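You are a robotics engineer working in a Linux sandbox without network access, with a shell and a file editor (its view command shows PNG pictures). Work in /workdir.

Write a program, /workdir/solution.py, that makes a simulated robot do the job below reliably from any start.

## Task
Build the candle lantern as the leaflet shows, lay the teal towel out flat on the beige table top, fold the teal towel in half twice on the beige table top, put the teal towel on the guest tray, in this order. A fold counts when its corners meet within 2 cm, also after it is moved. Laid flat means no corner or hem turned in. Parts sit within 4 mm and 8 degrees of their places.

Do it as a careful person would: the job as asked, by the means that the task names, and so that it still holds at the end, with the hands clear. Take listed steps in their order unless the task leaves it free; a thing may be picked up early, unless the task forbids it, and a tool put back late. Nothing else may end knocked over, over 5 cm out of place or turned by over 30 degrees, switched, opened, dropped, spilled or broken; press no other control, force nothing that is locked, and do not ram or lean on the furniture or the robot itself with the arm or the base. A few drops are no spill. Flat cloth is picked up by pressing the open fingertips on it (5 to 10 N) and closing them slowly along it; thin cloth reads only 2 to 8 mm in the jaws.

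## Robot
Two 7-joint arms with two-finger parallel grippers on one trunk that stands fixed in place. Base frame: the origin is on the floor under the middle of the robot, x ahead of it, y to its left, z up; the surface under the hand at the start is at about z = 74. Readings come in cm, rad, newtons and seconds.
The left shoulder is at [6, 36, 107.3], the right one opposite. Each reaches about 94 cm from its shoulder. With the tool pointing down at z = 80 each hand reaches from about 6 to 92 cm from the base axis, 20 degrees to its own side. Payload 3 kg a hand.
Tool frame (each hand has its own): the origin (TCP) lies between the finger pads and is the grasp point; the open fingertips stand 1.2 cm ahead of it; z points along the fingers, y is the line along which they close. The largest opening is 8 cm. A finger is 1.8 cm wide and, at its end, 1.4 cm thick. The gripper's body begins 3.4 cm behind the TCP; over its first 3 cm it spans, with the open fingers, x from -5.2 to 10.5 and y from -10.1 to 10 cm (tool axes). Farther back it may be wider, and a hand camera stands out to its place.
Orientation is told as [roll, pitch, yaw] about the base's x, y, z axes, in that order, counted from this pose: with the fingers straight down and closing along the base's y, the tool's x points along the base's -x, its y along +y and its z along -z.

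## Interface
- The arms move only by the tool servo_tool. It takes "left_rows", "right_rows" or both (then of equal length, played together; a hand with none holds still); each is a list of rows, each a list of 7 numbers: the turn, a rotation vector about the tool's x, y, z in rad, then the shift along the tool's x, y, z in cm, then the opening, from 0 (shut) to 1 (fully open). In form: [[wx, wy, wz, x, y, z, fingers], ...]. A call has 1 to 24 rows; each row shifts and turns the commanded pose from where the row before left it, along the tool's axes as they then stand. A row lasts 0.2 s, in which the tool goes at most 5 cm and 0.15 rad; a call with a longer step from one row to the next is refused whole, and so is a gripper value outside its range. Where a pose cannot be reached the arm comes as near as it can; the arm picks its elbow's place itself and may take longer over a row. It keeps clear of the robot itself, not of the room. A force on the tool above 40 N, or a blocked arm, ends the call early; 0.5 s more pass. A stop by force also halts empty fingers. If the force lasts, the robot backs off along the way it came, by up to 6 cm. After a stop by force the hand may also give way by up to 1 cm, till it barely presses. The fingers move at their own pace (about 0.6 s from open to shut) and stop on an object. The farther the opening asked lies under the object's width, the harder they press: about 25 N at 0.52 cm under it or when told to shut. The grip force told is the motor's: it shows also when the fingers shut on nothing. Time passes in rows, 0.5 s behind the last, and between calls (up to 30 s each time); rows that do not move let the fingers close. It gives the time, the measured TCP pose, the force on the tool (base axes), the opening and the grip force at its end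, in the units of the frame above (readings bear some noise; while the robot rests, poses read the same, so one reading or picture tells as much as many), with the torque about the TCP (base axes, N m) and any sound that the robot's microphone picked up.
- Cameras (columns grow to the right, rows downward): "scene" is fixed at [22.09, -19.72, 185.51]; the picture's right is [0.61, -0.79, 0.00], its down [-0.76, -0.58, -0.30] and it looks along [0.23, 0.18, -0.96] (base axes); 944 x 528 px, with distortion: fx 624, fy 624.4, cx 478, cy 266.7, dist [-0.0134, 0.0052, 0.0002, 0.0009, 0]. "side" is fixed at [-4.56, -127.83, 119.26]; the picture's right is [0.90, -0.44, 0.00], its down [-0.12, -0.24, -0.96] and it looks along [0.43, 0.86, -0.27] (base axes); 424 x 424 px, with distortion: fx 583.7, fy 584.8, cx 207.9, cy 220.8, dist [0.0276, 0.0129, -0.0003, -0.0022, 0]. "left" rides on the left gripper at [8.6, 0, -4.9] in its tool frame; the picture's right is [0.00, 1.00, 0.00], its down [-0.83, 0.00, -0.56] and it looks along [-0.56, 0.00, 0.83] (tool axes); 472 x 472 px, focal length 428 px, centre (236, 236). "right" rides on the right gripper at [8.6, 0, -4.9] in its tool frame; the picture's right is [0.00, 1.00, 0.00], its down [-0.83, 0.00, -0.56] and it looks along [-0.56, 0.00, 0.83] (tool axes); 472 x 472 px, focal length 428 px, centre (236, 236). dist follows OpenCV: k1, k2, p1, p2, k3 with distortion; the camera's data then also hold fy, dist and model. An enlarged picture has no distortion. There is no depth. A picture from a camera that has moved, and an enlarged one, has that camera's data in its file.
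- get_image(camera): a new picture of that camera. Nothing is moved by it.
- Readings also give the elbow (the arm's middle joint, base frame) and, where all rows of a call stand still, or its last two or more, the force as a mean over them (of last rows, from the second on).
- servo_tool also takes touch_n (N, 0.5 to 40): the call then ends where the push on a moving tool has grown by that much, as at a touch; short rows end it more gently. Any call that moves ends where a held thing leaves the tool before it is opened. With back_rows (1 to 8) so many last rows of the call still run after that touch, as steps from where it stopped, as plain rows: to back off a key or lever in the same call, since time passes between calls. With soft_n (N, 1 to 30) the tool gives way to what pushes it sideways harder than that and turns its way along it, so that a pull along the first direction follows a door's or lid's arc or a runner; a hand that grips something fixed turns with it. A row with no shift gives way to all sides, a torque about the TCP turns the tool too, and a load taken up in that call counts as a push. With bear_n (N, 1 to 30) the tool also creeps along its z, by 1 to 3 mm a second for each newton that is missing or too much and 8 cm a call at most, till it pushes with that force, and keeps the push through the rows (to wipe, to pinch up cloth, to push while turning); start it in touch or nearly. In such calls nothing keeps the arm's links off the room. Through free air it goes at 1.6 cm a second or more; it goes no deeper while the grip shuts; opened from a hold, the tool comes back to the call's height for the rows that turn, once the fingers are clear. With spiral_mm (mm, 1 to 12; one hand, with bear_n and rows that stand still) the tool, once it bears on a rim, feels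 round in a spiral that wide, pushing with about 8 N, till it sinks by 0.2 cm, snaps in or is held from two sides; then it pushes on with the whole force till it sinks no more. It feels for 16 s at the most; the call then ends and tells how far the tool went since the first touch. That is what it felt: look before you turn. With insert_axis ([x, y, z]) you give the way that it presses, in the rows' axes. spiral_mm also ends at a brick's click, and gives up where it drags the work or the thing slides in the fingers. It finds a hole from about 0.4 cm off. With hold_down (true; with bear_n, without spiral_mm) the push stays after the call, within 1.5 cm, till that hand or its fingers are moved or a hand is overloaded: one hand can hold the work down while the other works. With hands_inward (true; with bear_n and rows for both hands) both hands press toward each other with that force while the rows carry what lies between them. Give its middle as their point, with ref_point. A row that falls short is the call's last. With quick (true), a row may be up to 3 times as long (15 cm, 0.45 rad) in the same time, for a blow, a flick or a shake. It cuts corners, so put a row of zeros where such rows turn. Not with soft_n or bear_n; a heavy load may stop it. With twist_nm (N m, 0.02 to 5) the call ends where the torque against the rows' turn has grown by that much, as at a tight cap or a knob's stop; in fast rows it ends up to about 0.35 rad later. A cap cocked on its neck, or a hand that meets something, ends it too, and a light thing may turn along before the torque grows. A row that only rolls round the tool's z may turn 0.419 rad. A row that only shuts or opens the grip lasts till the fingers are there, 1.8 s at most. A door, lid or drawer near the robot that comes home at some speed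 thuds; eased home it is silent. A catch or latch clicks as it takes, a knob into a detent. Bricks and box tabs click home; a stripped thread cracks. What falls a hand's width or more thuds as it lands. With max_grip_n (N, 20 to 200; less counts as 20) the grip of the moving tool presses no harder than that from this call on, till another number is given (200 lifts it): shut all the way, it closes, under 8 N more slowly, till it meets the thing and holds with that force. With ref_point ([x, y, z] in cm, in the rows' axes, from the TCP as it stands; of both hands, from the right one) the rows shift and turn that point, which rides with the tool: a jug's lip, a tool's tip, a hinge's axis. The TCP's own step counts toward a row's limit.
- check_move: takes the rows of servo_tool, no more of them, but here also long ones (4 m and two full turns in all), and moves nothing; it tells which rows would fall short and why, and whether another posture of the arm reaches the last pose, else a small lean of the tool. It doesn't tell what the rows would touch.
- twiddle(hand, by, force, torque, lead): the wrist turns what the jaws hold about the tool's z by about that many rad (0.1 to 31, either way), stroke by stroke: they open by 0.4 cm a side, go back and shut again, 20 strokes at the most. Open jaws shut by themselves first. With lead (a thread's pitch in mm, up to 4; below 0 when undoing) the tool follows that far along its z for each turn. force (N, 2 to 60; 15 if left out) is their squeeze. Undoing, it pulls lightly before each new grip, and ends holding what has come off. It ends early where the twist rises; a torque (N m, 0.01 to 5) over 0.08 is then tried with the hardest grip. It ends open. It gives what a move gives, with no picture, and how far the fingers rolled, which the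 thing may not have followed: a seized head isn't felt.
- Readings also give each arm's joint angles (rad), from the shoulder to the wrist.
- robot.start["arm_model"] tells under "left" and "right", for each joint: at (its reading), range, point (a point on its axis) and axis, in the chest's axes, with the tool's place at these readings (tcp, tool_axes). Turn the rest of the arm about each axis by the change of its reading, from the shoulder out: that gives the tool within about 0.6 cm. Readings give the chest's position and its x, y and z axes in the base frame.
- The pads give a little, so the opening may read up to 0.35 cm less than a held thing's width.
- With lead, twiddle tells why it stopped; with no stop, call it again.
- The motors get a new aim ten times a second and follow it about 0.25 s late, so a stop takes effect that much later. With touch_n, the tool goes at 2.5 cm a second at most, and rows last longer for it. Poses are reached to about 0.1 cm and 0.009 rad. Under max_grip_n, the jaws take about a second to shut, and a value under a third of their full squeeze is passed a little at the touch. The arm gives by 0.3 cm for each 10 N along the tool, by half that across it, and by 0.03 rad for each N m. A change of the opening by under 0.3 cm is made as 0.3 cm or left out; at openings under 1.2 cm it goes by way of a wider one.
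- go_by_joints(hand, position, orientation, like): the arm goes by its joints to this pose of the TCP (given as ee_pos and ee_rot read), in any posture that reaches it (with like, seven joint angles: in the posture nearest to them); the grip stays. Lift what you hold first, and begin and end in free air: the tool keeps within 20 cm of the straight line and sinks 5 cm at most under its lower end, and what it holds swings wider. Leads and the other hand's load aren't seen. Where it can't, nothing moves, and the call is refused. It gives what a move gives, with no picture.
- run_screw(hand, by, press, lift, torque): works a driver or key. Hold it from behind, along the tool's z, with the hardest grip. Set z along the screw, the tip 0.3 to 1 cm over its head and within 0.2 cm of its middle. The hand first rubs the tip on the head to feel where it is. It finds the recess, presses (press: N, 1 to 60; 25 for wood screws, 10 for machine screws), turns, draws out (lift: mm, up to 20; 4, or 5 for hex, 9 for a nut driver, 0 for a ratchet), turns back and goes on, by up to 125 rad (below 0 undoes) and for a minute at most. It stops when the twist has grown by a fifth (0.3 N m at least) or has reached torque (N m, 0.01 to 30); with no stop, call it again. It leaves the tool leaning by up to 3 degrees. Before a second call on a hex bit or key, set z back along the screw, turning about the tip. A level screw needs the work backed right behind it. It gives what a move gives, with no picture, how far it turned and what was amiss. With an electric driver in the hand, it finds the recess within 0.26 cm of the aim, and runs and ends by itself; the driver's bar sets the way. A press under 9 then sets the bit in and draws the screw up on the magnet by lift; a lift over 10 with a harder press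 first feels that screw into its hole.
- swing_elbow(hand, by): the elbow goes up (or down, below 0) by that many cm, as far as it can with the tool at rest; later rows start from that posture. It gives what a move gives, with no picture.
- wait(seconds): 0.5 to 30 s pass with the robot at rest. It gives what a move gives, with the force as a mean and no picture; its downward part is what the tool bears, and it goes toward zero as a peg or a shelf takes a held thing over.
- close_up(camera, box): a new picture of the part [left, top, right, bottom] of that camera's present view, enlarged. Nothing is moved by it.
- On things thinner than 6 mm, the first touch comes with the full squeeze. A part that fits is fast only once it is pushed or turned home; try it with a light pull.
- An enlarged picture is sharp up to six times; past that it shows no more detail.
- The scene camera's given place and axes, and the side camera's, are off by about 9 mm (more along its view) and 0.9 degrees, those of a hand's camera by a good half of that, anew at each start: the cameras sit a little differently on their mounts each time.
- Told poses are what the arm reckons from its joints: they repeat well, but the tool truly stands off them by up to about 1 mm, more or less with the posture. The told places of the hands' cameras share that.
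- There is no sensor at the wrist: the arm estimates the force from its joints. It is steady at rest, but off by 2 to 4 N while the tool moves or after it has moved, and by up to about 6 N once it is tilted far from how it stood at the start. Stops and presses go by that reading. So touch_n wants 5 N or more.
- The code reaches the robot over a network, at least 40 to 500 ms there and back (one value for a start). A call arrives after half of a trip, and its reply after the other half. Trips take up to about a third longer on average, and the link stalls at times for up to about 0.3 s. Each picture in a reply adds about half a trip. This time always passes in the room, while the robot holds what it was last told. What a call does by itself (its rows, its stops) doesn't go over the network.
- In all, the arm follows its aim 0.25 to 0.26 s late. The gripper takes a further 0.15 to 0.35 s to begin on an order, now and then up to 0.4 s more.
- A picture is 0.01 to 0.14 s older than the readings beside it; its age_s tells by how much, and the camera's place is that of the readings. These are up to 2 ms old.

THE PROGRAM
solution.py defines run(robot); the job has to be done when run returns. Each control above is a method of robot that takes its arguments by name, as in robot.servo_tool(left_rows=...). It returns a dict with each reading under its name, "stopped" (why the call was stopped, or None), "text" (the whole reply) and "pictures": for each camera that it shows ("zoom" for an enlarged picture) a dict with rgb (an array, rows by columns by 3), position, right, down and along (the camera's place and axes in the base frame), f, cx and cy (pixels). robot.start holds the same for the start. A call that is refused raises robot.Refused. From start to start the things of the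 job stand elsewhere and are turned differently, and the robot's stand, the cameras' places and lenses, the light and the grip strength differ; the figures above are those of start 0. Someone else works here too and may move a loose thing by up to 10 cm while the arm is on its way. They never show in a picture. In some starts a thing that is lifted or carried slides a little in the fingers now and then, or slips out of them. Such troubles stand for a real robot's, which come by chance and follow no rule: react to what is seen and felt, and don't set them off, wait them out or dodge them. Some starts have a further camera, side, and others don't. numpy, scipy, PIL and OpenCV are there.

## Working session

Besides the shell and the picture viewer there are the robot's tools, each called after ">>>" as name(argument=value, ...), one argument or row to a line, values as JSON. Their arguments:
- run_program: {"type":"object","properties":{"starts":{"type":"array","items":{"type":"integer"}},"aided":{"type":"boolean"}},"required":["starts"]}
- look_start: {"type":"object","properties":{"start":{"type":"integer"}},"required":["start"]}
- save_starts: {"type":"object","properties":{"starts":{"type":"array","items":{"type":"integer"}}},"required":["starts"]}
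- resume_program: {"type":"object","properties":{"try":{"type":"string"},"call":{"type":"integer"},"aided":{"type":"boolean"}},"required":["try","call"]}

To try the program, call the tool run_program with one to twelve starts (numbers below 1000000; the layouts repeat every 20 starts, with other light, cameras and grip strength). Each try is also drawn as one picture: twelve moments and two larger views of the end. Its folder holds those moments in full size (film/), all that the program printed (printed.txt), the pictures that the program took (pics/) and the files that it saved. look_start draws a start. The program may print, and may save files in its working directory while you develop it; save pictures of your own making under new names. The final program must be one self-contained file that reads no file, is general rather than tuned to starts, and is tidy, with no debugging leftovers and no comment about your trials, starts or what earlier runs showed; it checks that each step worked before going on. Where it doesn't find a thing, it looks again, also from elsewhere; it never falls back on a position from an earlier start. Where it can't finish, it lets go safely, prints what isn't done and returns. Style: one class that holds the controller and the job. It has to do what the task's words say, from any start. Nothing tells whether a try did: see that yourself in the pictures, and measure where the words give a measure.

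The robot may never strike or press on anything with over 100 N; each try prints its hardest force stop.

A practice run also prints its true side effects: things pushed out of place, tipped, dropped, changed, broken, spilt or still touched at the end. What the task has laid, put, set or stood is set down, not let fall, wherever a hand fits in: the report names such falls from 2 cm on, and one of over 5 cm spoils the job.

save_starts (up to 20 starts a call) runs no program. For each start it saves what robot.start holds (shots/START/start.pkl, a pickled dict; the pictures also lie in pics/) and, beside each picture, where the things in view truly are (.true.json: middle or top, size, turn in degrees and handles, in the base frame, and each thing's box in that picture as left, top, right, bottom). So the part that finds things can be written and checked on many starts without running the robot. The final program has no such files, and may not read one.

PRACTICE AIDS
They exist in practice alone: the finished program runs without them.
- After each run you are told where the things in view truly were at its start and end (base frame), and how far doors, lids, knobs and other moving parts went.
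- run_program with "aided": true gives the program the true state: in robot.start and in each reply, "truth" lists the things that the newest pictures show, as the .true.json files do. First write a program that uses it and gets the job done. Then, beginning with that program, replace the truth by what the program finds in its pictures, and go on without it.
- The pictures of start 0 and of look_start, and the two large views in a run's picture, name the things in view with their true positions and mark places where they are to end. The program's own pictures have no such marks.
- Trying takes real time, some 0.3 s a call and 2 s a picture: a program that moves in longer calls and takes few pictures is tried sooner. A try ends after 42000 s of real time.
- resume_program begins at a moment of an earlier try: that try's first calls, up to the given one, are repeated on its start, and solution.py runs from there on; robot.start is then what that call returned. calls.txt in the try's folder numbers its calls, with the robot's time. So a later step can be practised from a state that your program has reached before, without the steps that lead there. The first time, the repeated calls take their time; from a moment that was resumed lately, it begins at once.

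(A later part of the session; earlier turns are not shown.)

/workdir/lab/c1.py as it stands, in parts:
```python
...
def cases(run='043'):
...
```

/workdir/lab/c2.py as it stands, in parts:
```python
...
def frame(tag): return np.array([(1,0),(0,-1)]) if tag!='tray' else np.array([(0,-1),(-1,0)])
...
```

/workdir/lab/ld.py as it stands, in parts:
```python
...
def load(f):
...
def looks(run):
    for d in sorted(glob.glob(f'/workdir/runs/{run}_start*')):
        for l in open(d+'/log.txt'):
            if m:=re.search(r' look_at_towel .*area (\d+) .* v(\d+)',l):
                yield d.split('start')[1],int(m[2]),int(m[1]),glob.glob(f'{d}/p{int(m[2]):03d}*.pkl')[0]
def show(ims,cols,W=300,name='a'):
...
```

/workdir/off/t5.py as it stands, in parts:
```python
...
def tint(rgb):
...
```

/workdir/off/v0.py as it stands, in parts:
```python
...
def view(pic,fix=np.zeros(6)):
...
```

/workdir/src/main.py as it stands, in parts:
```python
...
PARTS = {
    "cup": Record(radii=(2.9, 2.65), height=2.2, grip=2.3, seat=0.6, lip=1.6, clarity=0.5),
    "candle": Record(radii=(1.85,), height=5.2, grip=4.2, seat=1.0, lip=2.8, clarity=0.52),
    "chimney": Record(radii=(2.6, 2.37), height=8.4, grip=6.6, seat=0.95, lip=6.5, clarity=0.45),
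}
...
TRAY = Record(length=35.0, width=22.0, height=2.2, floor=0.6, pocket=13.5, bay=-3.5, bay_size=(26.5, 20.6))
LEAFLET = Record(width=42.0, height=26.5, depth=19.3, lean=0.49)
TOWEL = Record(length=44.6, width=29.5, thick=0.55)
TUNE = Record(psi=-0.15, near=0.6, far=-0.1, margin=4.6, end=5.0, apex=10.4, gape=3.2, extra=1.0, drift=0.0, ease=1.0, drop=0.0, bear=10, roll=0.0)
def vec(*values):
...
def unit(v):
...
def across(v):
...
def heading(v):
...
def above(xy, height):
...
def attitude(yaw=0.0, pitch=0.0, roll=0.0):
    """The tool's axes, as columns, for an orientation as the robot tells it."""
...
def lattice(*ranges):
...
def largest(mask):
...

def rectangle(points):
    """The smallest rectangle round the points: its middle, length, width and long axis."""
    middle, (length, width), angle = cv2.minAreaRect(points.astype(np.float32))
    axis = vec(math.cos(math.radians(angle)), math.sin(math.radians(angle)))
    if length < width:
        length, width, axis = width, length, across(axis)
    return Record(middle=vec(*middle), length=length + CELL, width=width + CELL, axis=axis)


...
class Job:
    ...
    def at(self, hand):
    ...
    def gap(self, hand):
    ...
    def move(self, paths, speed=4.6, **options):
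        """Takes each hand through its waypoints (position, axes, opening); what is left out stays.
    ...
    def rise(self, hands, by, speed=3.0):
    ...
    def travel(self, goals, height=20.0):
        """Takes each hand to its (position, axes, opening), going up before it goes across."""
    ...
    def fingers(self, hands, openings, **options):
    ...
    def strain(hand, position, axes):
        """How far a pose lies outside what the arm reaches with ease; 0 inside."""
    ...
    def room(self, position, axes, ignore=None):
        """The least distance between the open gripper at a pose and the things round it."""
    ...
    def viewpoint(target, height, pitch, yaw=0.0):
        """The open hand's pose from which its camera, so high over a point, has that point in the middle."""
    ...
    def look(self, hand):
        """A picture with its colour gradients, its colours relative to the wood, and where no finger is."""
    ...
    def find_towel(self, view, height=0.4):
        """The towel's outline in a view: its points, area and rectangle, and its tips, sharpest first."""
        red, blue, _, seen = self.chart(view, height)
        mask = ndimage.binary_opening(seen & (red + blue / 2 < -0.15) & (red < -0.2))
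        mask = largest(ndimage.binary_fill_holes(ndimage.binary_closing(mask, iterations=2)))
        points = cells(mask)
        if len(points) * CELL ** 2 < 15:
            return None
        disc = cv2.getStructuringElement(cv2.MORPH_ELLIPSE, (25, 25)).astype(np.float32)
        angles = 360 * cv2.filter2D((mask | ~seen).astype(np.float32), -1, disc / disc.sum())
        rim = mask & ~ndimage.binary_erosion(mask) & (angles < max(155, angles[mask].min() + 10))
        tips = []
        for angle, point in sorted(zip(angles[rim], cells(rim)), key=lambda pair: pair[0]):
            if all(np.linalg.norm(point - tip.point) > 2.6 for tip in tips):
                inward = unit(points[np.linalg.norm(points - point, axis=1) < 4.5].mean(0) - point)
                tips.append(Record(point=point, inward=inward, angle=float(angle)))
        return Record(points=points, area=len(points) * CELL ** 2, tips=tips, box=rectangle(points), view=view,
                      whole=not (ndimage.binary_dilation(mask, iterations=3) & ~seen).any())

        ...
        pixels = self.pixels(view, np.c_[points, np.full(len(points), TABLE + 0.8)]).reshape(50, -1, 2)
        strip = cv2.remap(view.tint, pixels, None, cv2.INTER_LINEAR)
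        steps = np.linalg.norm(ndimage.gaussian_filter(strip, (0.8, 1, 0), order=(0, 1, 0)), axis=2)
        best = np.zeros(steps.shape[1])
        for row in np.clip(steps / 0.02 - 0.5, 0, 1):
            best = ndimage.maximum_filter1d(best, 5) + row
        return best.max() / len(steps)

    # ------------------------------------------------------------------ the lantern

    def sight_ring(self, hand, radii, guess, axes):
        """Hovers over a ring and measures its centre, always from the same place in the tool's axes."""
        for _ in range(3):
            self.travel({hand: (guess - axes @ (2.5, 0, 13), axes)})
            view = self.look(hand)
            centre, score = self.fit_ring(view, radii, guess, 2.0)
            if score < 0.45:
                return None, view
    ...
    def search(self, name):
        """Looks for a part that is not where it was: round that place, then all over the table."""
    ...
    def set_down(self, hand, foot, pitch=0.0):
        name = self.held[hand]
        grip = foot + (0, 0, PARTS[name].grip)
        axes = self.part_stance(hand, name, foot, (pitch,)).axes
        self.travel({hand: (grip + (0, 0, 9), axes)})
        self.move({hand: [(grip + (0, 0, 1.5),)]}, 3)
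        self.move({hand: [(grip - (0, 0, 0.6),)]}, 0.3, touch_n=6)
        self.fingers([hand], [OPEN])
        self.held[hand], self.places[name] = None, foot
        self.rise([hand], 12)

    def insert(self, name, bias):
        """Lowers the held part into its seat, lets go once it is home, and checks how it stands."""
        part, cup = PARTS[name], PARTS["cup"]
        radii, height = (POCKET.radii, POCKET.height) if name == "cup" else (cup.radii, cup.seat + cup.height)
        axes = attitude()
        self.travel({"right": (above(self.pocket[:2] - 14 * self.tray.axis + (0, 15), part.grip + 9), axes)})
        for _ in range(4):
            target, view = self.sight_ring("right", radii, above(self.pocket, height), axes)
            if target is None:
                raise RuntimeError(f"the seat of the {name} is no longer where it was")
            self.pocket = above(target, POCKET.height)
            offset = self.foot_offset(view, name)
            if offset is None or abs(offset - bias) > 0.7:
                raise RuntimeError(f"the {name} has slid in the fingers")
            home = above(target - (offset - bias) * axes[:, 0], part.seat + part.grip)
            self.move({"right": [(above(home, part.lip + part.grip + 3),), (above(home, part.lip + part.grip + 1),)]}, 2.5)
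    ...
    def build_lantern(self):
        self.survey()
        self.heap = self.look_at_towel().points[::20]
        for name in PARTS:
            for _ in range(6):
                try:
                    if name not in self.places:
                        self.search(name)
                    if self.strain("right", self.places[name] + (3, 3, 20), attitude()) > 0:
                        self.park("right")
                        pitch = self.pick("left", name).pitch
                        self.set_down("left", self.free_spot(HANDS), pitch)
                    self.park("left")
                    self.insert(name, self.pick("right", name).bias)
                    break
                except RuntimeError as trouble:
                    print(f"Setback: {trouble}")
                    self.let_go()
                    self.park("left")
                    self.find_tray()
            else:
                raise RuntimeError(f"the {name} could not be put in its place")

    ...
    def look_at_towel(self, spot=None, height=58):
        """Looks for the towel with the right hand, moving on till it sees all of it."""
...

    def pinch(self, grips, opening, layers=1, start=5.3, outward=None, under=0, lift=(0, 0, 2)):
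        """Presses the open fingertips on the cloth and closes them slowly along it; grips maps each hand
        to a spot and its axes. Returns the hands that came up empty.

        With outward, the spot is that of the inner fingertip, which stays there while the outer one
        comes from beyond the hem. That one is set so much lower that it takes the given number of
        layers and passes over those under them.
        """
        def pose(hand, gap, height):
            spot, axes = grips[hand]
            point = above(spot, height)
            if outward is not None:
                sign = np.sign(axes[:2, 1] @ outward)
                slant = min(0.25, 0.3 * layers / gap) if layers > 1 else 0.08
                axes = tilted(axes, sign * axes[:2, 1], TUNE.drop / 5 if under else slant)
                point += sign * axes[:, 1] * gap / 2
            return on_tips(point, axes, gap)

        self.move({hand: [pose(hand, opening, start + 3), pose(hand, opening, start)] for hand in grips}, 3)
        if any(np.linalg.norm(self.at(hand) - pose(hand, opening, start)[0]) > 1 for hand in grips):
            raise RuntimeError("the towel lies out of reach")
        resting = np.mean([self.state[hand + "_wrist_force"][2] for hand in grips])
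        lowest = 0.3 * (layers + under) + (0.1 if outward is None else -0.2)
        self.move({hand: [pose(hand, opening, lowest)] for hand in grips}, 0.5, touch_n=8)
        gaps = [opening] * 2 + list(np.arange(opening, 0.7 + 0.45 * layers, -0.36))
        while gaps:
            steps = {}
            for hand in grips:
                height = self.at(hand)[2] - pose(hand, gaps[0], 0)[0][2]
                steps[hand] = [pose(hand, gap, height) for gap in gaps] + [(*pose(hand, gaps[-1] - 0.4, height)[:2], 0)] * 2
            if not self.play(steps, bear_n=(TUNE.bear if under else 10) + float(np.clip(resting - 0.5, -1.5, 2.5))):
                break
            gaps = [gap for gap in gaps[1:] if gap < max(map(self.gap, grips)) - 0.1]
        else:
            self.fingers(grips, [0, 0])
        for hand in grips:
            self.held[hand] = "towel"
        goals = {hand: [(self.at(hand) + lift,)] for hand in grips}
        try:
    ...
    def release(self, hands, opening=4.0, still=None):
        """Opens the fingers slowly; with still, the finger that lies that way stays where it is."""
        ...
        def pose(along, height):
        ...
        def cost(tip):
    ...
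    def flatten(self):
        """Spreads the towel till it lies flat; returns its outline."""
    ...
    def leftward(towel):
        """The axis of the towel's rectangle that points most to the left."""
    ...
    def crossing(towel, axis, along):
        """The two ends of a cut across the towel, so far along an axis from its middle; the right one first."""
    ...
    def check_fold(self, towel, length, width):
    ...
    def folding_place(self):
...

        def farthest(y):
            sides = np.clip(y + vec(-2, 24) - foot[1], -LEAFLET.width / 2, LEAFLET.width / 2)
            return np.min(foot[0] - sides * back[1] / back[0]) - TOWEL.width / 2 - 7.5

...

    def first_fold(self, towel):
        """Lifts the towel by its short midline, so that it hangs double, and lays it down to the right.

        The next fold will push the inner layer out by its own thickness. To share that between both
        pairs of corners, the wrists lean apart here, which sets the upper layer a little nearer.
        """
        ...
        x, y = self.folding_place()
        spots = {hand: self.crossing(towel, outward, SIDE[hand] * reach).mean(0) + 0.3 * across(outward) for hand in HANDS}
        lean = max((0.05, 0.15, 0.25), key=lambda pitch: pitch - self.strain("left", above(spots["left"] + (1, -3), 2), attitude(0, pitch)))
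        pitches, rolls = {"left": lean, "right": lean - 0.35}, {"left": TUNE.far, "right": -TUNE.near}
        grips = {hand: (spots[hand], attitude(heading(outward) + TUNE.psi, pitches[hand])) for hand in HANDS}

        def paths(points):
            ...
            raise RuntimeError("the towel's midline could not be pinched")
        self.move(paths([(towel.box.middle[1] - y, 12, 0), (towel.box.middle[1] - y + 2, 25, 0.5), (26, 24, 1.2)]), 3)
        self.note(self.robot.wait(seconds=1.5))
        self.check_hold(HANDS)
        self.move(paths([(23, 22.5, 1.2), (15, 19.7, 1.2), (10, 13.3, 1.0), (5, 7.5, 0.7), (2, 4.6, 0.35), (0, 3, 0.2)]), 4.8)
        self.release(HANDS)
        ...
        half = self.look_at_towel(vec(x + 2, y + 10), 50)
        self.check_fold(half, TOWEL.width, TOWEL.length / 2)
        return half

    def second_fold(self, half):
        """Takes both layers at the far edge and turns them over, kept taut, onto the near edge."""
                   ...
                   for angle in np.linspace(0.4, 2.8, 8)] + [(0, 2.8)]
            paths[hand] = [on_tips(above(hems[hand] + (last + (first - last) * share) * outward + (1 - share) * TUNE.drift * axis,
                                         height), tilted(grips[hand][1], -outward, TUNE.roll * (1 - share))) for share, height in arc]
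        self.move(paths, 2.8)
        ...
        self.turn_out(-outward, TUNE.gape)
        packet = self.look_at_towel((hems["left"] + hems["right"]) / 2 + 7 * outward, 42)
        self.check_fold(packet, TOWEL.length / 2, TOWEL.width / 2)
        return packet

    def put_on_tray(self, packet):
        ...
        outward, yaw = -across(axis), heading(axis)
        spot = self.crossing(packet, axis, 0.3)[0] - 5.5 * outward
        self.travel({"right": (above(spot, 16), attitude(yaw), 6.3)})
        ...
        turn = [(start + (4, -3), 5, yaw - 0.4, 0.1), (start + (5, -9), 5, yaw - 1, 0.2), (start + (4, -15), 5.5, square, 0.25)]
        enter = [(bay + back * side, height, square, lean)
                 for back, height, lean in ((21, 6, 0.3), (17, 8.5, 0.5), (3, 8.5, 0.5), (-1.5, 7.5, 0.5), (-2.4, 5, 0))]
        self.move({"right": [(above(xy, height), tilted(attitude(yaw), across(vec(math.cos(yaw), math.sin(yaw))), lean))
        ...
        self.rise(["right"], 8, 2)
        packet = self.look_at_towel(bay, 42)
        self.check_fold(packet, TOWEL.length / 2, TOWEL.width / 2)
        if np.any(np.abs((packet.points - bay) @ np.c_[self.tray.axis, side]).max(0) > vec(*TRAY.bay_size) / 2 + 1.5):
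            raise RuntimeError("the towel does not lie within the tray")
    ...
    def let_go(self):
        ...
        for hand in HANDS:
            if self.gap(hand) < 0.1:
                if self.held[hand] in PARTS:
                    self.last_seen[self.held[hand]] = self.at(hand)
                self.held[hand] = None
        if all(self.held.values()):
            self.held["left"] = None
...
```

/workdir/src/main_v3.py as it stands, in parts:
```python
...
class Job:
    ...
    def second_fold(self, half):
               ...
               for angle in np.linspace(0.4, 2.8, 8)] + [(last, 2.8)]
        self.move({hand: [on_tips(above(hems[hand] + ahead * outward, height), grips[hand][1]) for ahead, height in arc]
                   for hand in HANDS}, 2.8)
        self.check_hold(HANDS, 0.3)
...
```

```bash
cd /workdir && cat > lab/h1.py <<'EOF'
from ld import *
import json
for d in sorted(glob.glob('/workdir/runs/04[1-3]_start*')):
    fl=None
    for l in open(d+'/log.txt'):
        if not l.startswith('DATA'): continue
        r=json.loads(l[5:])
        if r['tag'] not in('flat','half'): continue
        f=glob.glob(f'{d}/p{r["v"]:03d}_look*.pkl')
        if not f: continue
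        j,v,K=load(f[0]); t=j.find_towel(v,.4 if r['tag']=='flat' else .7)
        if r['tag']=='flat': fl=t; continue
        K=np.array(r['K']); o=np.argsort(K[:,0]); L=K[r['O']] if 'O' in r else None
        if L is None: continue
        u=unit((L[3]-L[0])[:2]); w=across(u); n=(L[1]-L[0])[:2]@np.c_[u,w]; ff=(L[2]-L[3])[:2]@np.c_[u,w]
        ax=Job.leftward(t); cuts=[np.linalg.norm(np.subtract(*Job.crossing(t,ax,a))) for a in(-8,8)]; out=-across(ax)
        ws=[np.linalg.norm(np.subtract(*Job.crossing(t,out,a))) for a in(-12,12)]
        print(d[-3:],'n',n.round(1),'f',ff.round(1),f'box {t.box.length:.1f} {t.box.width:.1f} area {t.area:.0f} fill {t.area/t.box.length/t.box.width:.3f} cuts',np.round(cuts,1),'ws',np.round(ws,1),[int(k.angle) for k in t.tips])
EOF
cd lab; python3 h1.py | sed 's/  */ /g'
```

```text
t81 n [-0.8 0.5] f [-1. 0.7] box 30.6 23.2 area 668 fill 0.942 cuts [29.2 30. ] ws [22.4 22.2] [106, 107, 116, 132]
t83 n [-2.2 -3. ] f [-0.5 2.5] box 31.8 23.1 area 677 fill 0.923 cuts [29.4 31.2] ws [22.8 22.2] [107, 107, 115, 118, 129, 129]
t86 n [-1.4 -0.4] f [-1.6 1.1] box 30.8 22.9 area 670 fill 0.949 cuts [29.2 30.4] ws [22. 22.2] [96, 119, 132, 141]
t88 n [-0.3 -0.3] f [-0.7 1.1] box 30.4 22.8 area 665 fill 0.959 cuts [29.4 29.8] ws [22. 22.4] [101, 113, 116, 118]
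t91 n [-0.6 0.8] f [-1.2 1.5] box 30.4 22.9 area 659 fill 0.945 cuts [28.8 29.8] ws [22.4 22.2] [95, 107, 116, 134]
102 n [-0.7 0.5] f [-0.5 1.1] box 30.4 23.1 area 668 fill 0.950 cuts [29. 29.8] ws [22.4 22.2] [104, 107, 114, 120]
103 n [-0.6 0.6] f [-0.6 0.7] box 30.4 23.0 area 676 fill 0.967 cuts [29.4 30. ] ws [22.3 22.4] [106, 107, 121, 126]
103 n [-0.2 0.6] f [-0.4 1.2] box 30.2 23.0 area 676 fill 0.973 cuts [29.4 29.6] ws [22.6 22.4] [102, 107, 109, 110]
104 n [-1. 0.2] f [-0.7 0.8] box 30.4 23.0 area 664 fill 0.951 cuts [28.8 30. ] ws [22.1 22.4] [107, 110, 114, 133]
105 n [-0.7 -0. ] f [1.1 3. ] box 30.2 23.1 area 664 fill 0.951 cuts [29. 29.6] ws [22.2 22.4] [98, 104, 107, 107]
105 n [-1.1 -0.2] f [-1.3 0.7] box 30.8 22.9 area 662 fill 0.936 cuts [28.8 30.2] ws [22. 22.2] [100, 109, 121, 138]
106 n [-0.7 0.4] f [0.7 2.7] box 30.4 23.1 area 668 fill 0.949 cuts [29. 29.8] ws [22.4 22.4] [95, 101, 110, 113]
106 n [-4.3 -4.3] f [-4.7 2.1] box 33.7 23.2 area 688 fill 0.879 cuts [29.7 32.1] ws [21.8 22.3] [104, 108, 119, 121, 124, 126]
107 n [-0.5 0.7] f [-0.5 1.7] box 30.3 23.3 area 672 fill 0.955 cuts [29.1 29.7] ws [22.3 22.4] [92, 107, 107, 142]
107 n [-0.5 0.3] f [-0.7 1.2] box 30.5 23.3 area 675 fill 0.949 cuts [29. 30.1] ws [22.6 22.2] [93, 107, 125, 135]
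110 n [-0.3 0.8] f [-0.2 1.4] box 29.8 23.0 area 662 fill 0.966 cuts [28.8 29.6] ws [22.2 22.2] [103, 107, 107, 114]
113 n [-2. -0.4] f [-2.3 2.2] box 31.6 22.8 area 685 fill 0.951 cuts [29.4 31.2] ws [21.8 22.2] [94, 113, 115, 126]
114 n [-0.3 -0.2] f [-0.5 0.9] box 30.2 22.8 area 661 fill 0.959 cuts [29. 29.6] ws [21.8 22.4] [98, 116, 117, 118]
114 n [-0.5 0.2] f [-0.7 1.2] box 30.6 22.8 area 664 fill 0.952 cuts [29. 29.7] ws [22.4 22.2] [99, 111, 119, 138]
115 n [-2.4 -0.7] f [-2.3 2.4] box 31.8 23.1 area 681 fill 0.925 cuts [29.3 31.2] ws [22.2 22.4] [108, 111, 114, 118, 119]
119 n [-2.2 -2.9] f [-0.8 2.6] box 32.2 23.2 area 680 fill 0.909 cuts [29.4 31.8] ws [22.6 22.4] [103, 107, 115, 120, 132, 133]
```

```bash
cd /workdir && cp src/main.py src/main_v5.py
python3 - <<'EOF'
import re
p='/workdir/src/main.py'; s=open(p).read()
def rep(a,b,n=1):
    global s
    assert s.count(a)==n,(s.count(a),a); s=s.replace(a,b)
rep(re.search(r'TUNE = .*',s)[0],'TUNE = Record(psi=-0.13, near=0.6, far=-0.1, margin=4.6, end=5.0, apex=10.4, gape=3.2, extra=0.5, ease=0.9, roll=0.0, slant=0.05, skim=1.9, lift=3.0, pull=1.5, twist=0.15)')
# colour test shared
rep('''        mask = ndimage.binary_opening(seen & (red + blue / 2 < -0.15) & (red < -0.2))
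''','''        mask = ndimage.binary_opening(seen & is_teal(red, blue))
''')
rep('''def rectangle(points):''','''def is_teal(red, blue):
    return (red + blue / 2 < -0.15) & (red < -0.2)


def rectangle(points):''')
rep('''    # ------------------------------------------------------------------ the lantern
''','''    def find_corners(self, view, tip, ways):
        """Measures how well the layers of the folded towel meet at its free corner, which is near tip.

        Counted along the two ways that lead inward from there, outer is the corner of the outline and
        top that of the top layer: the innermost point from which an edge runs along each way.
        """
        ticks = np.arange(-3, 8, 0.05)
        ground = lattice(ticks, ticks)
        pixels = self.pixels(view, tip + np.c_[ground @ ways, np.zeros(len(ground))]).reshape(len(ticks), -1, 2)
        patch = cv2.remap(np.log(view.picture["rgb"].astype(np.float32) + 20), pixels, None, cv2.INTER_LINEAR)
        red, blue, _ = cv2.split(cv2.remap(view.tint, pixels, None, cv2.INTER_LINEAR))
        cloth = largest(ndimage.binary_opening(is_teal(red, blue), iterations=2))
        runs = []
        for image in (patch, patch.transpose(1, 0, 2)):
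            slope = ndimage.gaussian_filter(image, (1.3, 3, 0), order=(1, 0, 0))
            edge = np.linalg.norm(slope - ndimage.gaussian_filter1d(slope, 3, 0), axis=2)
            run = np.clip(0.4 * edge / np.median(edge[120:, 120:]) - 0.6, 0, 1)
            for column in reversed(range(len(ticks) - 2)):
                onward = np.maximum(run[:, column + 1], 0.98 * ndimage.maximum_filter1d(run[:, column + 2], 3))
                run[:, column] = 0.975 * onward + 0.025 * run[:, column]
            runs.append(run)
        scores = ndimage.gaussian_filter(np.minimum(runs[0], runs[1].T) * ndimage.binary_dilation(cloth, iterations=6), 1)[:160, :160]
        corners = ticks[np.argwhere((scores == ndimage.maximum_filter(scores, 11)) & (scores > max(0.6, min(0.8, scores.max() - 0.1))))]
        if not len(corners):
            raise RuntimeError("the folded towel shows no corner")
        rim = ground[cloth.ravel()]
        outer = rim[rim.sum(1) < rim.sum(1).min() + 3].min(0)
        top = corners[corners.sum(1).argmax()]
        return Record(outer=tip[:2] + outer @ ways, top=tip[:2] + top @ ways, lag=top - outer,
                      spread=np.linalg.norm(corners - outer, axis=1).max())

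    # ------------------------------------------------------------------ the lantern
''')
# pinch
rep('''outward=None, under=0, lift=(0, 0, 2)):''','''outward=None, lift=(0, 0, 2), skim=None):''')
rep('''        comes from beyond the hem. That one is set so much lower that it takes the given number of
        layers and passes over those under them.
''','''        comes from beyond the hem. That one is set so much lower that it takes the given number of
        layers. With skim, the tips close at that height without pressing, to take a top layer alone.
''')
rep('''TUNE.drop / 5 if under else slant)''','''-TUNE.slant if skim else slant)''')
rep('''        lowest = 0.3 * (layers + under) + (0.1 if outward is None else -0.2)
''','''        press = {} if skim else {"bear_n": 10 + float(np.clip(resting - 0.5, -1.5, 2.5))}
        lowest = skim - TUNE.slant * opening if skim else 0.3 * layers + (0.1 if outward is None else -0.2)
''')
rep('''bear_n=(TUNE.bear if under else 10) + float(np.clip(resting - 0.5, -1.5, 2.5))):''','''**press):''')
# folding place
a=s.index('        def farthest(y):'); b=s.index('    def first_fold')
s=s[:a]+'''        def cost(place):
            x, y = place
            sides = np.clip(y + vec(-2, 24) - foot[1], -LEAFLET.width / 2, LEAFLET.width / 2)
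            far = np.min(foot[0] - sides * back[1] / back[0]) - x - TOWEL.width / 2
            spare = x - TOWEL.width / 2 - self.near
            return (3 * max(0, 7.5 - far, -0.3 - spare, 40.5 - x) + 0.3 * max(0, 3.5 - spare) + 0.1 * abs(x - 51)
                    + 0.05 * abs(y + 9.5) + self.strain("left", above((x + 12, y), 3), attitude(0, 0.05, 0.1)))

        return min(lattice(np.arange(39, 66, 0.5), self.tray.middle[1] + np.arange(24.5, 45, 0.5)), key=cost)

'''+s[b:]
rep('''        lean = max((0.05, 0.15, 0.25), key=lambda pitch: pitch - self.strain("left", above(spots["left"] + (1, -3), 2), attitude(0, pitch)))
''','''        lean = max((0.05, 0.15, 0.25), key=lambda pitch: pitch - sum(
            self.strain("left", above(xy, 2), attitude(0, pitch, 0.1)) for xy in (spots["left"], (x + reach, y))))
''')
rep('''(towel.box.middle[1] - y + 2, 25, 0.5), (26, 24, 1.2)]), 3)''','''(towel.box.middle[1] - y + 2, 25, 0.5), (30, 24.3, 1.2)]), 3)''')
rep('''paths([(23, 22.5, 1.2), (15, 19.7, 1.2),''','''paths([(26, 23.3, 1.2), (15, 19.9, 1.2),''')
rep('''        self.check_fold(half, TOWEL.width, TOWEL.length / 2)
''','''        self.check_fold(half, TOWEL.width, TOWEL.length / 2)
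        if math.dist(*self.crossing(half, self.leftward(half), 8)) > TOWEL.width + 1.3:
            raise RuntimeError("the first fold is askew")
''')
rep(''' * outward + (1 - share) * TUNE.drift * axis,
                                         height),''',''' * outward, height),
                                  ''')
rep('''        packet = self.look_at_towel((hems["left"] + hems["right"]) / 2 + 7 * outward, 42)
        self.check_fold(packet, TOWEL.length / 2, TOWEL.width / 2)
        return packet
''','''        middle = (hems["left"] + hems["right"]) / 2 + 7 * outward
        self.square_up(middle, outward, 0, 1.4)
        return self.look_at_towel(middle, 42)

    def tug(self, corners, ways, floor, skim):
        """Scoops up the top layer at its corner and draws it out toward the other corners; returns how
        thick the cloth was that came up. More than one layer is put back as it lay."""
        spot = corners.top + (3.3, 3.8) @ ways
        axes = attitude(heading(ways[0]) + math.pi / 2, -0.2)
        pull = np.clip((0.1, 0.5) - corners.lag, -TUNE.pull, (0, 1)) @ ways
        self.travel({"right": (above(spot - 2 * ways[0], 14), axes, 3.8)})
        self.pinch({"right": (spot, axes)}, 3.8, 1, floor + 4.5, -ways[0], (0, 0, TUNE.lift), floor + skim)
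        thickness, start = self.gap("right"), self.at("right")
        if not 0.15 < thickness < 0.57:
            pull *= 0
        self.move({"right": [(start + (*(0.6 * pull), 0),), (above(start[:2] + pull, floor + 3.0),)]}, 0.9)
        self.release(["right"], 4.6, ways[0])
        self.rise(["right"], 6, 2)
        return thickness

    def look_at_corners(self, tip, ways, floor):
        poses = [self.viewpoint(above(tip + ways.sum(0), floor + 2), 19, 0.58, yaw) for yaw in (0, 0.8, 1.6)]
        self.travel({"right": min(poses, key=lambda pose: self.strain("right", *pose[:2]) + max(0, 3 - self.room(*pose[:2])))})
        return self.find_corners(self.look("right"), above(tip, floor + 2), ways)

    def square_up(self, spot, foldward, floor, aim):
        """Makes the four corners of the twice-folded towel meet within aim if it can, and in any case
        within what the job allows. The last fold lies toward foldward; floor is what the towel lies on.

        The top layer goes round the others at that fold, and so falls short of them.
        """
        packet = self.look_at_towel(spot, 42)
        self.check_fold(packet, TOWEL.length / 2, TOWEL.width / 2)
        inward = across(packet.box.axis) * np.sign(across(packet.box.axis) @ foldward)
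        ways = np.array([inward, -across(inward)])
        corners = self.look_at_corners(packet.box.middle - vec(packet.box.width, packet.box.length) / 2 @ ways, ways, floor)
        skim, tugs = TUNE.skim, 0
        while aim < corners.spread < 3.4 and tugs < (2 if corners.spread < 1.8 else 5):
            thickness = self.tug(corners, ways, floor, skim)
            skim += -0.2 if thickness < 0.15 else 0.2 if thickness > 0.57 else 0
            corners, tugs = self.look_at_corners(corners.outer, ways, floor), tugs + 1
        if corners.spread > 1.85:
            raise RuntimeError(f"the towel's corners lie {corners.spread:.1f} cm apart")
''')
rep('''        spot = self.crossing(packet, axis, 0.3)[0] - 5.5 * outward''','''        spot = self.crossing(packet, axis, 0)[0] - 5.5 * outward''')
rep('''        enter = [(bay + back * side, height, square, lean)
''','''        enter = [(bay - 0.5 * self.tray.axis + back * side, height, square + TUNE.twist * (back < 20), lean)
''')
rep('''        packet = self.look_at_towel(bay, 42)
        self.check_fold(packet, TOWEL.length / 2, TOWEL.width / 2)
        if np.any''','''        self.square_up(bay, -side, TRAY.floor, 1.65)
        packet = self.look_at_towel(bay, 42)
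        if np.any''')
rep('''        for _ in range(4):
            towel = self.flatten()''','''        for _ in range(6):
            towel = self.flatten()''')
rep('''            if self.gap(hand) < 0.1:
                if self.held[hand] in PARTS:
                    self.last_seen[self.held[hand]] = self.at(hand)
                self.held[hand] = None
''','''            name = self.held[hand]
            if name in PARTS:
                self.fingers([hand], [0])
                self.last_seen[name] = self.at(hand)
            if self.gap(hand) < (2 * PARTS[name].radii[0] - 0.6 if name in PARTS else 0.1):
                self.held[hand] = None
''')
open(p,'w').write(s)
EOF
cd lab && python3 fp.py 2>&1 | cut -c1-12,66-; cat > c3.py <<'EOF'
from s2 import *
from c1 import cases
from c2 import frame
for s,n,tag,j,v,L in cases(sys.argv[1] if len(sys.argv)>1 else '043'):
    if L[:,2].min()<74.1 : continue
    ways=frame(tag)*1.; tip=L[1:3,:2].mean(0); T=(L[:,:2]-tip)@ways.T; D=max(np.linalg.norm(a-b) for a in T for b in T)
    try: c=j.find_corners(v,above(tip,2+.6*(tag=='tray')),ways)
    except RuntimeError as e: print(s,n,tag,e,round(D,1)); continue
    print(s,n,tag[:4],'top err',((c.top-L[3,:2])@ways.T).round(1),'outer err',((c.outer-tip)@ways.T-T.min(0)).round(1),f'D {D:.1f} meas {c.spread:.1f} z4 {L[3,2]-74:.1f}')
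EOF
python3 c3.py
```

```text
0 near 28.4 3 | x 51.0 y -9.5 hem-near 7.9 | L 34.1 R 36.2 far [66.6 68.4 70.2]
1 near 28.4  | x 48.0 y -9.5 hem-near 4.9 | L 31.7 R 33.9 far [64.3 66.1 67.9]
2 near 23.4 3 | x 41.5 y -3.0 hem-near 3.4 | L 23.4 R 33.8 far [55.3 57.  58.8]
3 near 38.4 2 | x 53.5 y -9.5 hem-near 0.3 | L 36.1 R 38.2 far [68.5 70.3 72.2]
4 near 23.4 0 | x 42.5 y -9.0 hem-near 4.4 | L 27.3 R 30.3 far [60.  61.7 63.4]
5 near 38.4 5 | x 56.5 y -8.0 hem-near 3.3 | L 38.0 R 41.4 far [70.  71.8 73.7]
6 near 38.4  | x 55.5 y -9.5 hem-near 2.3 | L 37.8 R 39.8 far [70.1 71.9 73.8]
7 near 33.4 2 | x 51.5 y -9.5 hem-near 3.3 | L 34.5 R 36.6 far [67.  68.8 70.6]
8 near 23.4 9 | x 42.0 y -9.0 hem-near 3.9 | L 27.0 R 30.0 far [59.6 61.3 63. ]
9 near 33.4 3 | x 49.0 y -9.5 hem-near 0.8 | L 32.5 R 34.7 far [65.1 66.8 68.7]
10 near 33.47 | x 51.5 y -9.5 hem-near 3.3 | L 34.5 R 36.6 far [67.  68.8 70.6]
11 near 33.49 | x 51.5 y -9.0 hem-near 3.3 | L 34.2 R 36.9 far [66.7 68.4 70.3]
12 near 33.40 | x 51.5 y -9.5 hem-near 3.3 | L 34.5 R 36.6 far [67.  68.8 70.6]
13 near 43.42 | x 59.0 y -4.5 hem-near 0.8 | L 38.8 R 45.3 far [70.1 71.9 73.9]
Traceback (m
  File "/wor
    T=thingsaflet']
            ^^^^^^^
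KeyError: 'l
102 49 pack top err [-0.3 -0.2] outer err [-0.2 -0.2] D 2.4 meas 2.3 z4 3.3
102 51 tug top err [ 0.4 -0.3] outer err [ 0.1 -1.2] D 4.6 meas 5.0 z4 5.6
102 53 tug top err [ 0.1 -1.2] outer err [ 0.2 -0.9] D 2.8 meas 2.8 z4 6.6
102 57 tray top err [-0.6  0.4] outer err [-0.8  0.2] D 1.9 meas 2.1 z4 2.6
103 53 pack top err [-0.   0.1] outer err [-0.   0.1] D 1.8 meas 2.1 z4 2.4
103 55 tug top err [-0.4 -0. ] outer err [ 0.1 -0.7] D 2.3 meas 2.0 z4 2.9
103 62 tray top err [-0.4 -0.1] outer err [-0.3  0.2] D 2.3 meas 2.3 z4 2.8
103 78 pack top err [-0.2 -0.1] outer err [-0.1  0. ] D 2.6 meas 2.6 z4 3.1
103 80 tug top err [ 0.3 -0.5] outer err [ 0.1 -0.5] D 4.7 meas 4.9 z4 5.6
105 86 pack top err [-0.3 -0.1] outer err [0.1 0.2] D 3.1 meas 2.6 z4 3.8
105 88 tug top err [3.1 0.1] outer err [ 0.2 -1.2] D 2.4 meas 5.6 z4 4.3
105 90 tug top err [ 2.9 -0.7] outer err [ 0.2 -1.2] D 2.2 meas 5.0 z4 4.5
105 94 tray top err [-0.3 -0.1] outer err [-0.4  0. ] D 2.3 meas 2.0 z4 3.2
105 111 pack top err [-0.1 -0. ] outer err [0.1 0.1] D 4.1 meas 4.0 z4 3.0
105 113 tug top err [-0.2 -0.2] outer err [ 0.3 -0.3] D 3.3 meas 3.0 z4 4.4
106 57 pack top err [ 0.1 -0.2] outer err [ 0.1 -0. ] D 2.7 meas 2.6 z4 3.6
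106 59 tug top err [-0.1 -0.4] outer err [ 0.1 -1.3] D 1.1 meas 1.5 z4 3.9
106 61 tug top err [2.9 0. ] outer err [ 0.2 -1.2] D 1.7 meas 4.6 z4 4.2
106 62 tug top err [ 2.9 -0.6] outer err [ 0.2 -1.3] D 1.2 meas 3.9 z4 4.3
106 65 tray top err [-0.4 -0.1] outer err [-0.6 -0. ] D 1.8 meas 2.0 z4 3.1
107 53 pack top err [-0.1 -0.2] outer err [ 0.1 -0. ] D 3.4 meas 3.2 z4 2.9
107 55 tug top err [ 0.  -0.4] outer err [ 0.1 -0.4] D 2.1 meas 2.0 z4 3.1
107 57 tug top err [-0.4 -0.5] outer err [ 0.2 -0.7] D 2.7 meas 2.2 z4 4.6
107 58 tug top err [ 0.1 -0.7] outer err [ 0.1 -1.7] D 1.6 meas 2.0 z4 3.7
107 61 tray top err [-0.6  0.1] outer err [-0.3  0.1] D 1.9 meas 1.6 z4 3.0
107 77 pack top err [-0.1 -0.2] outer err [ 0.1 -0.2] D 2.1 meas 2.0 z4 2.4
107 79 tug top err [-0.2 -0.1] outer err [ 0.1 -0.3] D 1.1 meas 0.8 z4 2.2
107 81 tug top err [-0.3 -0.4] outer err [ 0.1 -0.5] D 1.8 meas 1.3 z4 4.7
110 62 pack top err [-0.2 -0.2] outer err [-0. -0.] D 2.1 meas 2.1 z4 2.8
110 64 tug top err [ 0.1 -0.3] outer err [ 0.1 -0.3] D 1.4 meas 1.4 z4 3.1
110 66 tug top err [-0.  -0.2] outer err [ 0.  -0.2] D 0.8 meas 0.7 z4 2.9
110 69 tray top err [-0.4  0.1] outer err [-0.4 -0.2] D 1.7 meas 1.7 z4 3.1
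113 63 pack top err [-0.1 -0.1] outer err [0.  0.1] D 3.4 meas 3.6 z4 2.5
113 65 tug top err [-0.   0.1] outer err [-0.   0.2] D 3.5 meas 2.9 z4 2.4
113 67 tug top err [-0.1  0.1] outer err [0.1 0.3] D 4.2 meas 2.9 z4 2.1
113 68 tug top err [0. 0.] outer err [0.2 0.1] D 2.7 meas 2.0 z4 2.5
113 69 tug top err [-0.2  0. ] outer err [0.  0.1] D 2.5 meas 2.0 z4 3.0
114 52 pack top err [-0.2 -0.1] outer err [0.1 0.2] D 2.2 meas 2.0 z4 3.1
114 54 tug top err [ 0.3 -0.5] outer err [ 0.2 -0.7] D 3.9 meas 4.1 z4 5.3
114 56 tug top err [-1.4 -0.6] outer err [ 0.4 -0.4] D 2.2 meas 0.8 z4 5.6
114 73 pack top err [-0.  -0.2] outer err [0.1 0.1] D 2.0 meas 2.0 z4 2.9
114 75 tug top err [ 0.1 -0.1] outer err [0.1 0. ] D 1.6 meas 1.6 z4 2.7
114 77 tug top err [ 0.2 -0.2] outer err [ 0.  -0.3] D 1.1 meas 1.3 z4 2.8
114 80 tray top err [ 0.2 -0.3] outer err [ 0.  -0.2] D 1.2 meas 1.3 z4 3.3
115 67 pack top err [ 0. -0.] outer err [0.3 0. ] D 3.2 meas 4.0 z4 2.1
115 69 tug top err [-0.3  0.1] outer err [0.3 0.3] D 4.5 meas 3.2 z4 2.1
115 71 tug top err [0.  0.1] outer err [0.4 0.2] D 4.1 meas 3.2 z4 2.8
115 72 tug top err [ 0.  -0.1] outer err [0.4 0.2] D 2.8 meas 2.6 z4 2.0
115 73 tug top err [-0.  -0.3] outer err [ 0.4 -0.3] D 3.2 meas 3.0 z4 3.9
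119 76 pack top err [-0.5 -0.2] outer err [ 0. -0.] D 5.3 meas 3.6 z4 3.5
119 78 tug top err [-0.2 -0.5] outer err [-0.1 -0.4] D 3.7 meas 3.0 z4 4.8
119 80 tug top err [-0.3 -0.3] outer err [-0.1  0.1] D 3.2 meas 1.2 z4 3.7
119 81 tug top err [-0.3 -0.3] outer err [0. 0.] D 3.5 meas 1.4 z4 3.1
119 82 tug top err [-0.2 -0.4] outer err [ 0.1 -0.2] D 3.1 meas 1.2 z4 3.5
```

```bash
cd /workdir && for s in 016_start28 016_start38; do grep -n -A4 "left the tool" runs/$s/log.txt | cut -c1-220 | head -8; grep "pick.*RAISED" runs/$s/log.txt | cut -c1-200 | tail -2; done; cat > lab/y1.py <<'EOF'
from ld import *
N={'cup':'brass candle cup','candle':'votive candle','chimney':'amber glass chimney'}
def lying(d,name):
    for f in sorted(glob.glob(f'/workdir/runs/{d}/p*.pkl')):
        p,t,s=pickle.load(open(f,'rb'))
        for x in t or []:
            if x['name']==N[name] and x.get('tilt',0)>45:
                j,v,K=load(f); yield f,j,v,x
if __name__=='__main__':
    ims=[]
    for d,name in(('043_start100','chimney'),('016_start38','chimney'),('016_start28','candle')):
        k=0
        for f,j,v,x in lying(d,name):
            c=j.pixels(v,np.array([x['centre']]))[0]
            if not(30<c[0]<440 and 30<c[1]<340): continue
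            if k==0: print(d,x)
            im=v.picture['rgb'][:,:,::-1].copy(); z=2.4; r=66
            ims.append(cv2.warpAffine(im,np.float32([[z,0,z*(r-c[0])],[0,z,z*(r-c[1])]]),(int(2*r*z),)*2,flags=cv2.INTER_CUBIC)); k+=1
            if k==4: break
    show(ims,4,300)
EOF
cd lab; python3 y1.py
```

```text
52:   !! #79 stopped in row 4 (right hand): the held thing left the tool; the commanded pose is now the measured one
53:113s #79 insert candle -0.2 -> RAISED stopped in row 4 (right hand): the held thing left the tool; T[30.1, 12.5, 76.7] tilt 0 yaw -73.0T[45.4, -33.4, 75.1] tilt 0 yaw -90.0 | R[31.5 9.7 87.1] g0.0 f[-1 -1 0]
54:Setback: stopped in row 4 (right hand): the held thing left the tool; the commanded pose is now the measured one
55-115s #80 let_go  -> None 
56-118s #82 find_tray  -> v29 (middle=[45.20 -33.30] length=34.60 width=22.00 axis=[1.00 -0.00])T[45.4, -33.4, 75.1] tilt 0 yaw -90.0
57-127s #91  part_views  -> (v30 v31 v32 v33) 
58-   score candle 0.49
210s #168 pick right candle -> RAISED the candle is no longer where it was T[30.1, 12.5, 76.7] tilt 0 yaw -73.0 | R[42.9 10.2 92.2] g7.96 f[-1 0 -0]
77:   !! #114 stopped in row 4 (right hand): the held thing left the tool; the commanded pose is now the measured one
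78:165s #114 insert chimney 0.1 -> RAISED stopped in row 4 (right hand): the held thing left the tool; T[73.0, 13.5, 76.6] tilt 90 yaw -90.0T[60.1, -48.5, 75.1] tilt 0 yaw -90.0 | R[64.5 5.9 89.5] g0.0 f[1 0 -0]
79:Setback: stopped in row 4 (right hand): the held thing left the tool; the commanded pose is now the measured one
80-167s #115 let_go  -> None 
81-170s #117 find_tray  -> v38 (middle=[59.80 -48.50] length=34.60 width=22.00 axis=[1.00 -0.00])T[60.1, -48.5, 75.1] tilt 0 yaw -90.0
82-   SHORT left ['part_views'] [68.2 11.8 117.8] [68.0 24.0 117.9] [0.14, 0.824, 0.068, 0.496, 0.04, 2.257, 0.211]
83-179s #126  part_views  -> (v39 v40 v41 v42) 
043_start100 {'name': 'amber glass chimney', 'centre': [50.3, 22.1, 76.6], 'size': [5.2, 5.2, 8.5], 'yaw': 177.0, 'tilt': 90, 'foot_top_z': [73.5, 79.7]}
016_start38 {'name': 'amber glass chimney', 'centre': [73.0, 13.5, 76.6], 'size': [5.2, 5.2, 8.5], 'yaw': -90.0, 'tilt': 90, 'foot_top_z': [73.1, 80.1]}
```

View /workdir/v/a.png

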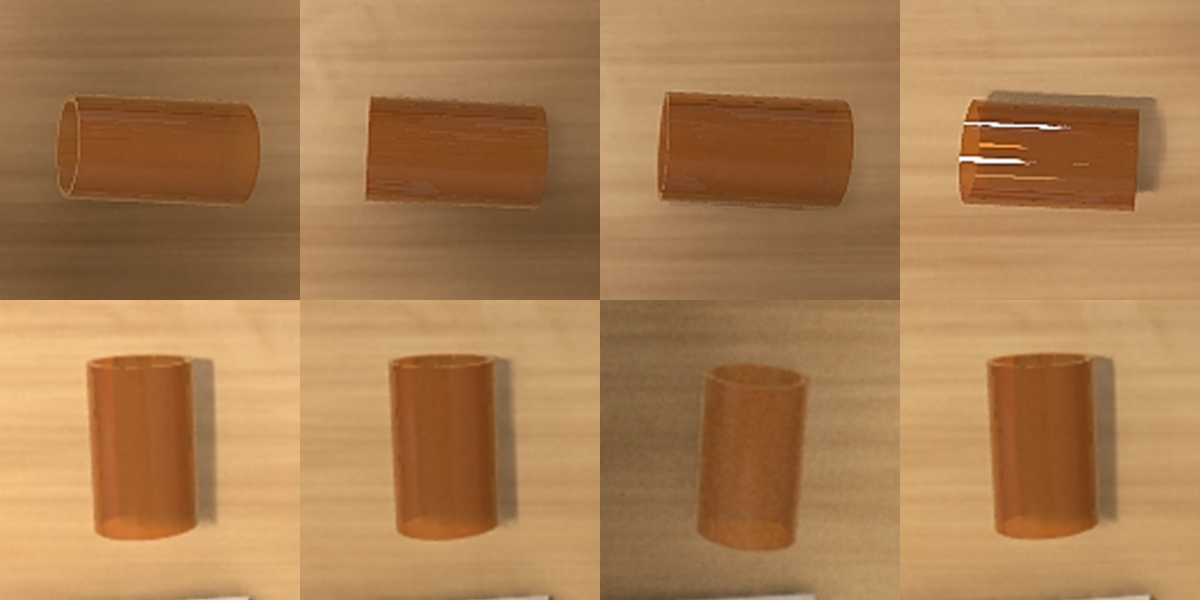

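```bash
cd /workdir/lab && cat > y2.py <<'EOF'
from y1 import *
import collections
out=collections.defaultdict(list); ims=[]
for d in sorted(glob.glob('/workdir/runs/043_start*')):
    for f in sorted(glob.glob(d+'/p*.pkl'))[:30]:
        p,t,s=pickle.load(open(f,'rb'))
        for name in('candle','chimney'):
            x=[x for x in t or [] if x['name']==N[name]]
            if not x or x[0]['centre'][2]>78.5 or x[0]['centre'][1]<-20: continue
            j,v,K=load(f); c=j.pixels(v,np.array([x[0]['centre']]))[0]
            if not(30<c[0]<440 and 30<c[1]<340): continue
            out[d[-3:],name].append(np.median(v.tint[int(c[1])-4:int(c[1])+5,int(c[0])-4:int(c[0])+5].reshape(-1,3),0))
            if name=='candle' and 'sight' in f and len(ims)<4:
                z=1.5;r=100; ims.append(cv2.warpAffine(v.picture['rgb'][:,:,::-1].copy(),np.float32([[z,0,z*(r-c[0])],[0,z,z*(r-c[1])]]),(300,300)))
for k,v in out.items(): print(k,len(v),np.min(v,0).round(2),np.max(v,0).round(2))
show(ims,4,300)
EOF
python3 y2.py | sort -k2
```

```text
('106', 'candle') 10 [-0.2   0.12 -0.19] [-0.07  0.26  0.38]
('115', 'candle') 11 [-0.13  0.09 -0.48] [-0.07  0.17  0.22]
('105', 'candle') 12 [-0.14  0.08 -0.2 ] [-0.03  0.2   0.34]
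('110', 'candle') 6 [-0.15  0.17  0.07] [-0.11  0.21  0.49]
('100', 'candle') 7 [-0.15  0.06 -0.45] [-0.04  0.23  0.29]
('107', 'candle') 7 [-0.15  0.07 -0.46] [-0.05  0.25  0.34]
('104', 'candle') 8 [-0.1   0.07 -0.47] [-0.03  0.13  0.13]
('113', 'candle') 9 [-0.1   0.12 -0.15] [-0.07  0.17  0.16]
('102', 'candle') 9 [-0.13  0.05 -0.51] [-0.04  0.23  0.02]
('119', 'candle') 9 [-0.13  0.09 -0.28] [-0.05  0.18  0.31]
('114', 'candle') 9 [-0.14  0.   -0.47] [-0.03  0.22  0.16]
('103', 'candle') 9 [-0.14  0.1  -0.18] [-0.06  0.22  0.32]
('100', 'chimney') 10 [-0.02 -0.37 -0.89] [ 0.38  0.08 -0.05]
('105', 'chimney') 12 [-0.02 -0.39 -0.66] [ 0.32  0.11 -0.08]
('115', 'chimney') 5 [ 0.03 -0.41 -0.89] [ 0.42  0.   -0.2 ]
('113', 'chimney') 5 [ 0.17 -0.35 -0.85] [ 0.3  -0.2  -0.57]
('110', 'chimney') 6 [ 0.02 -0.27 -0.64] [ 0.21  0.02 -0.15]
('107', 'chimney') 6 [-0.01 -0.34 -0.69] [ 0.44  0.07 -0.06]
('104', 'chimney') 7 [ 0.04 -0.18 -0.64] [ 0.15 -0.02 -0.3 ]
('103', 'chimney') 7 [-0.   -0.03 -0.33] [0.05 0.09 0.08]
('119', 'chimney') 7 [-0.04 -0.06 -0.16] [0.08 0.11 0.09]
('102', 'chimney') 8 [ 0.02 -0.46 -1.  ] [ 0.5   0.02 -0.26]
('114', 'chimney') 8 [ 0.03 -0.42 -0.9 ] [ 0.5   0.01 -0.12]
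('106', 'chimney') 8 [-0.04 -0.15 -0.45] [0.11 0.1  0.08]
```

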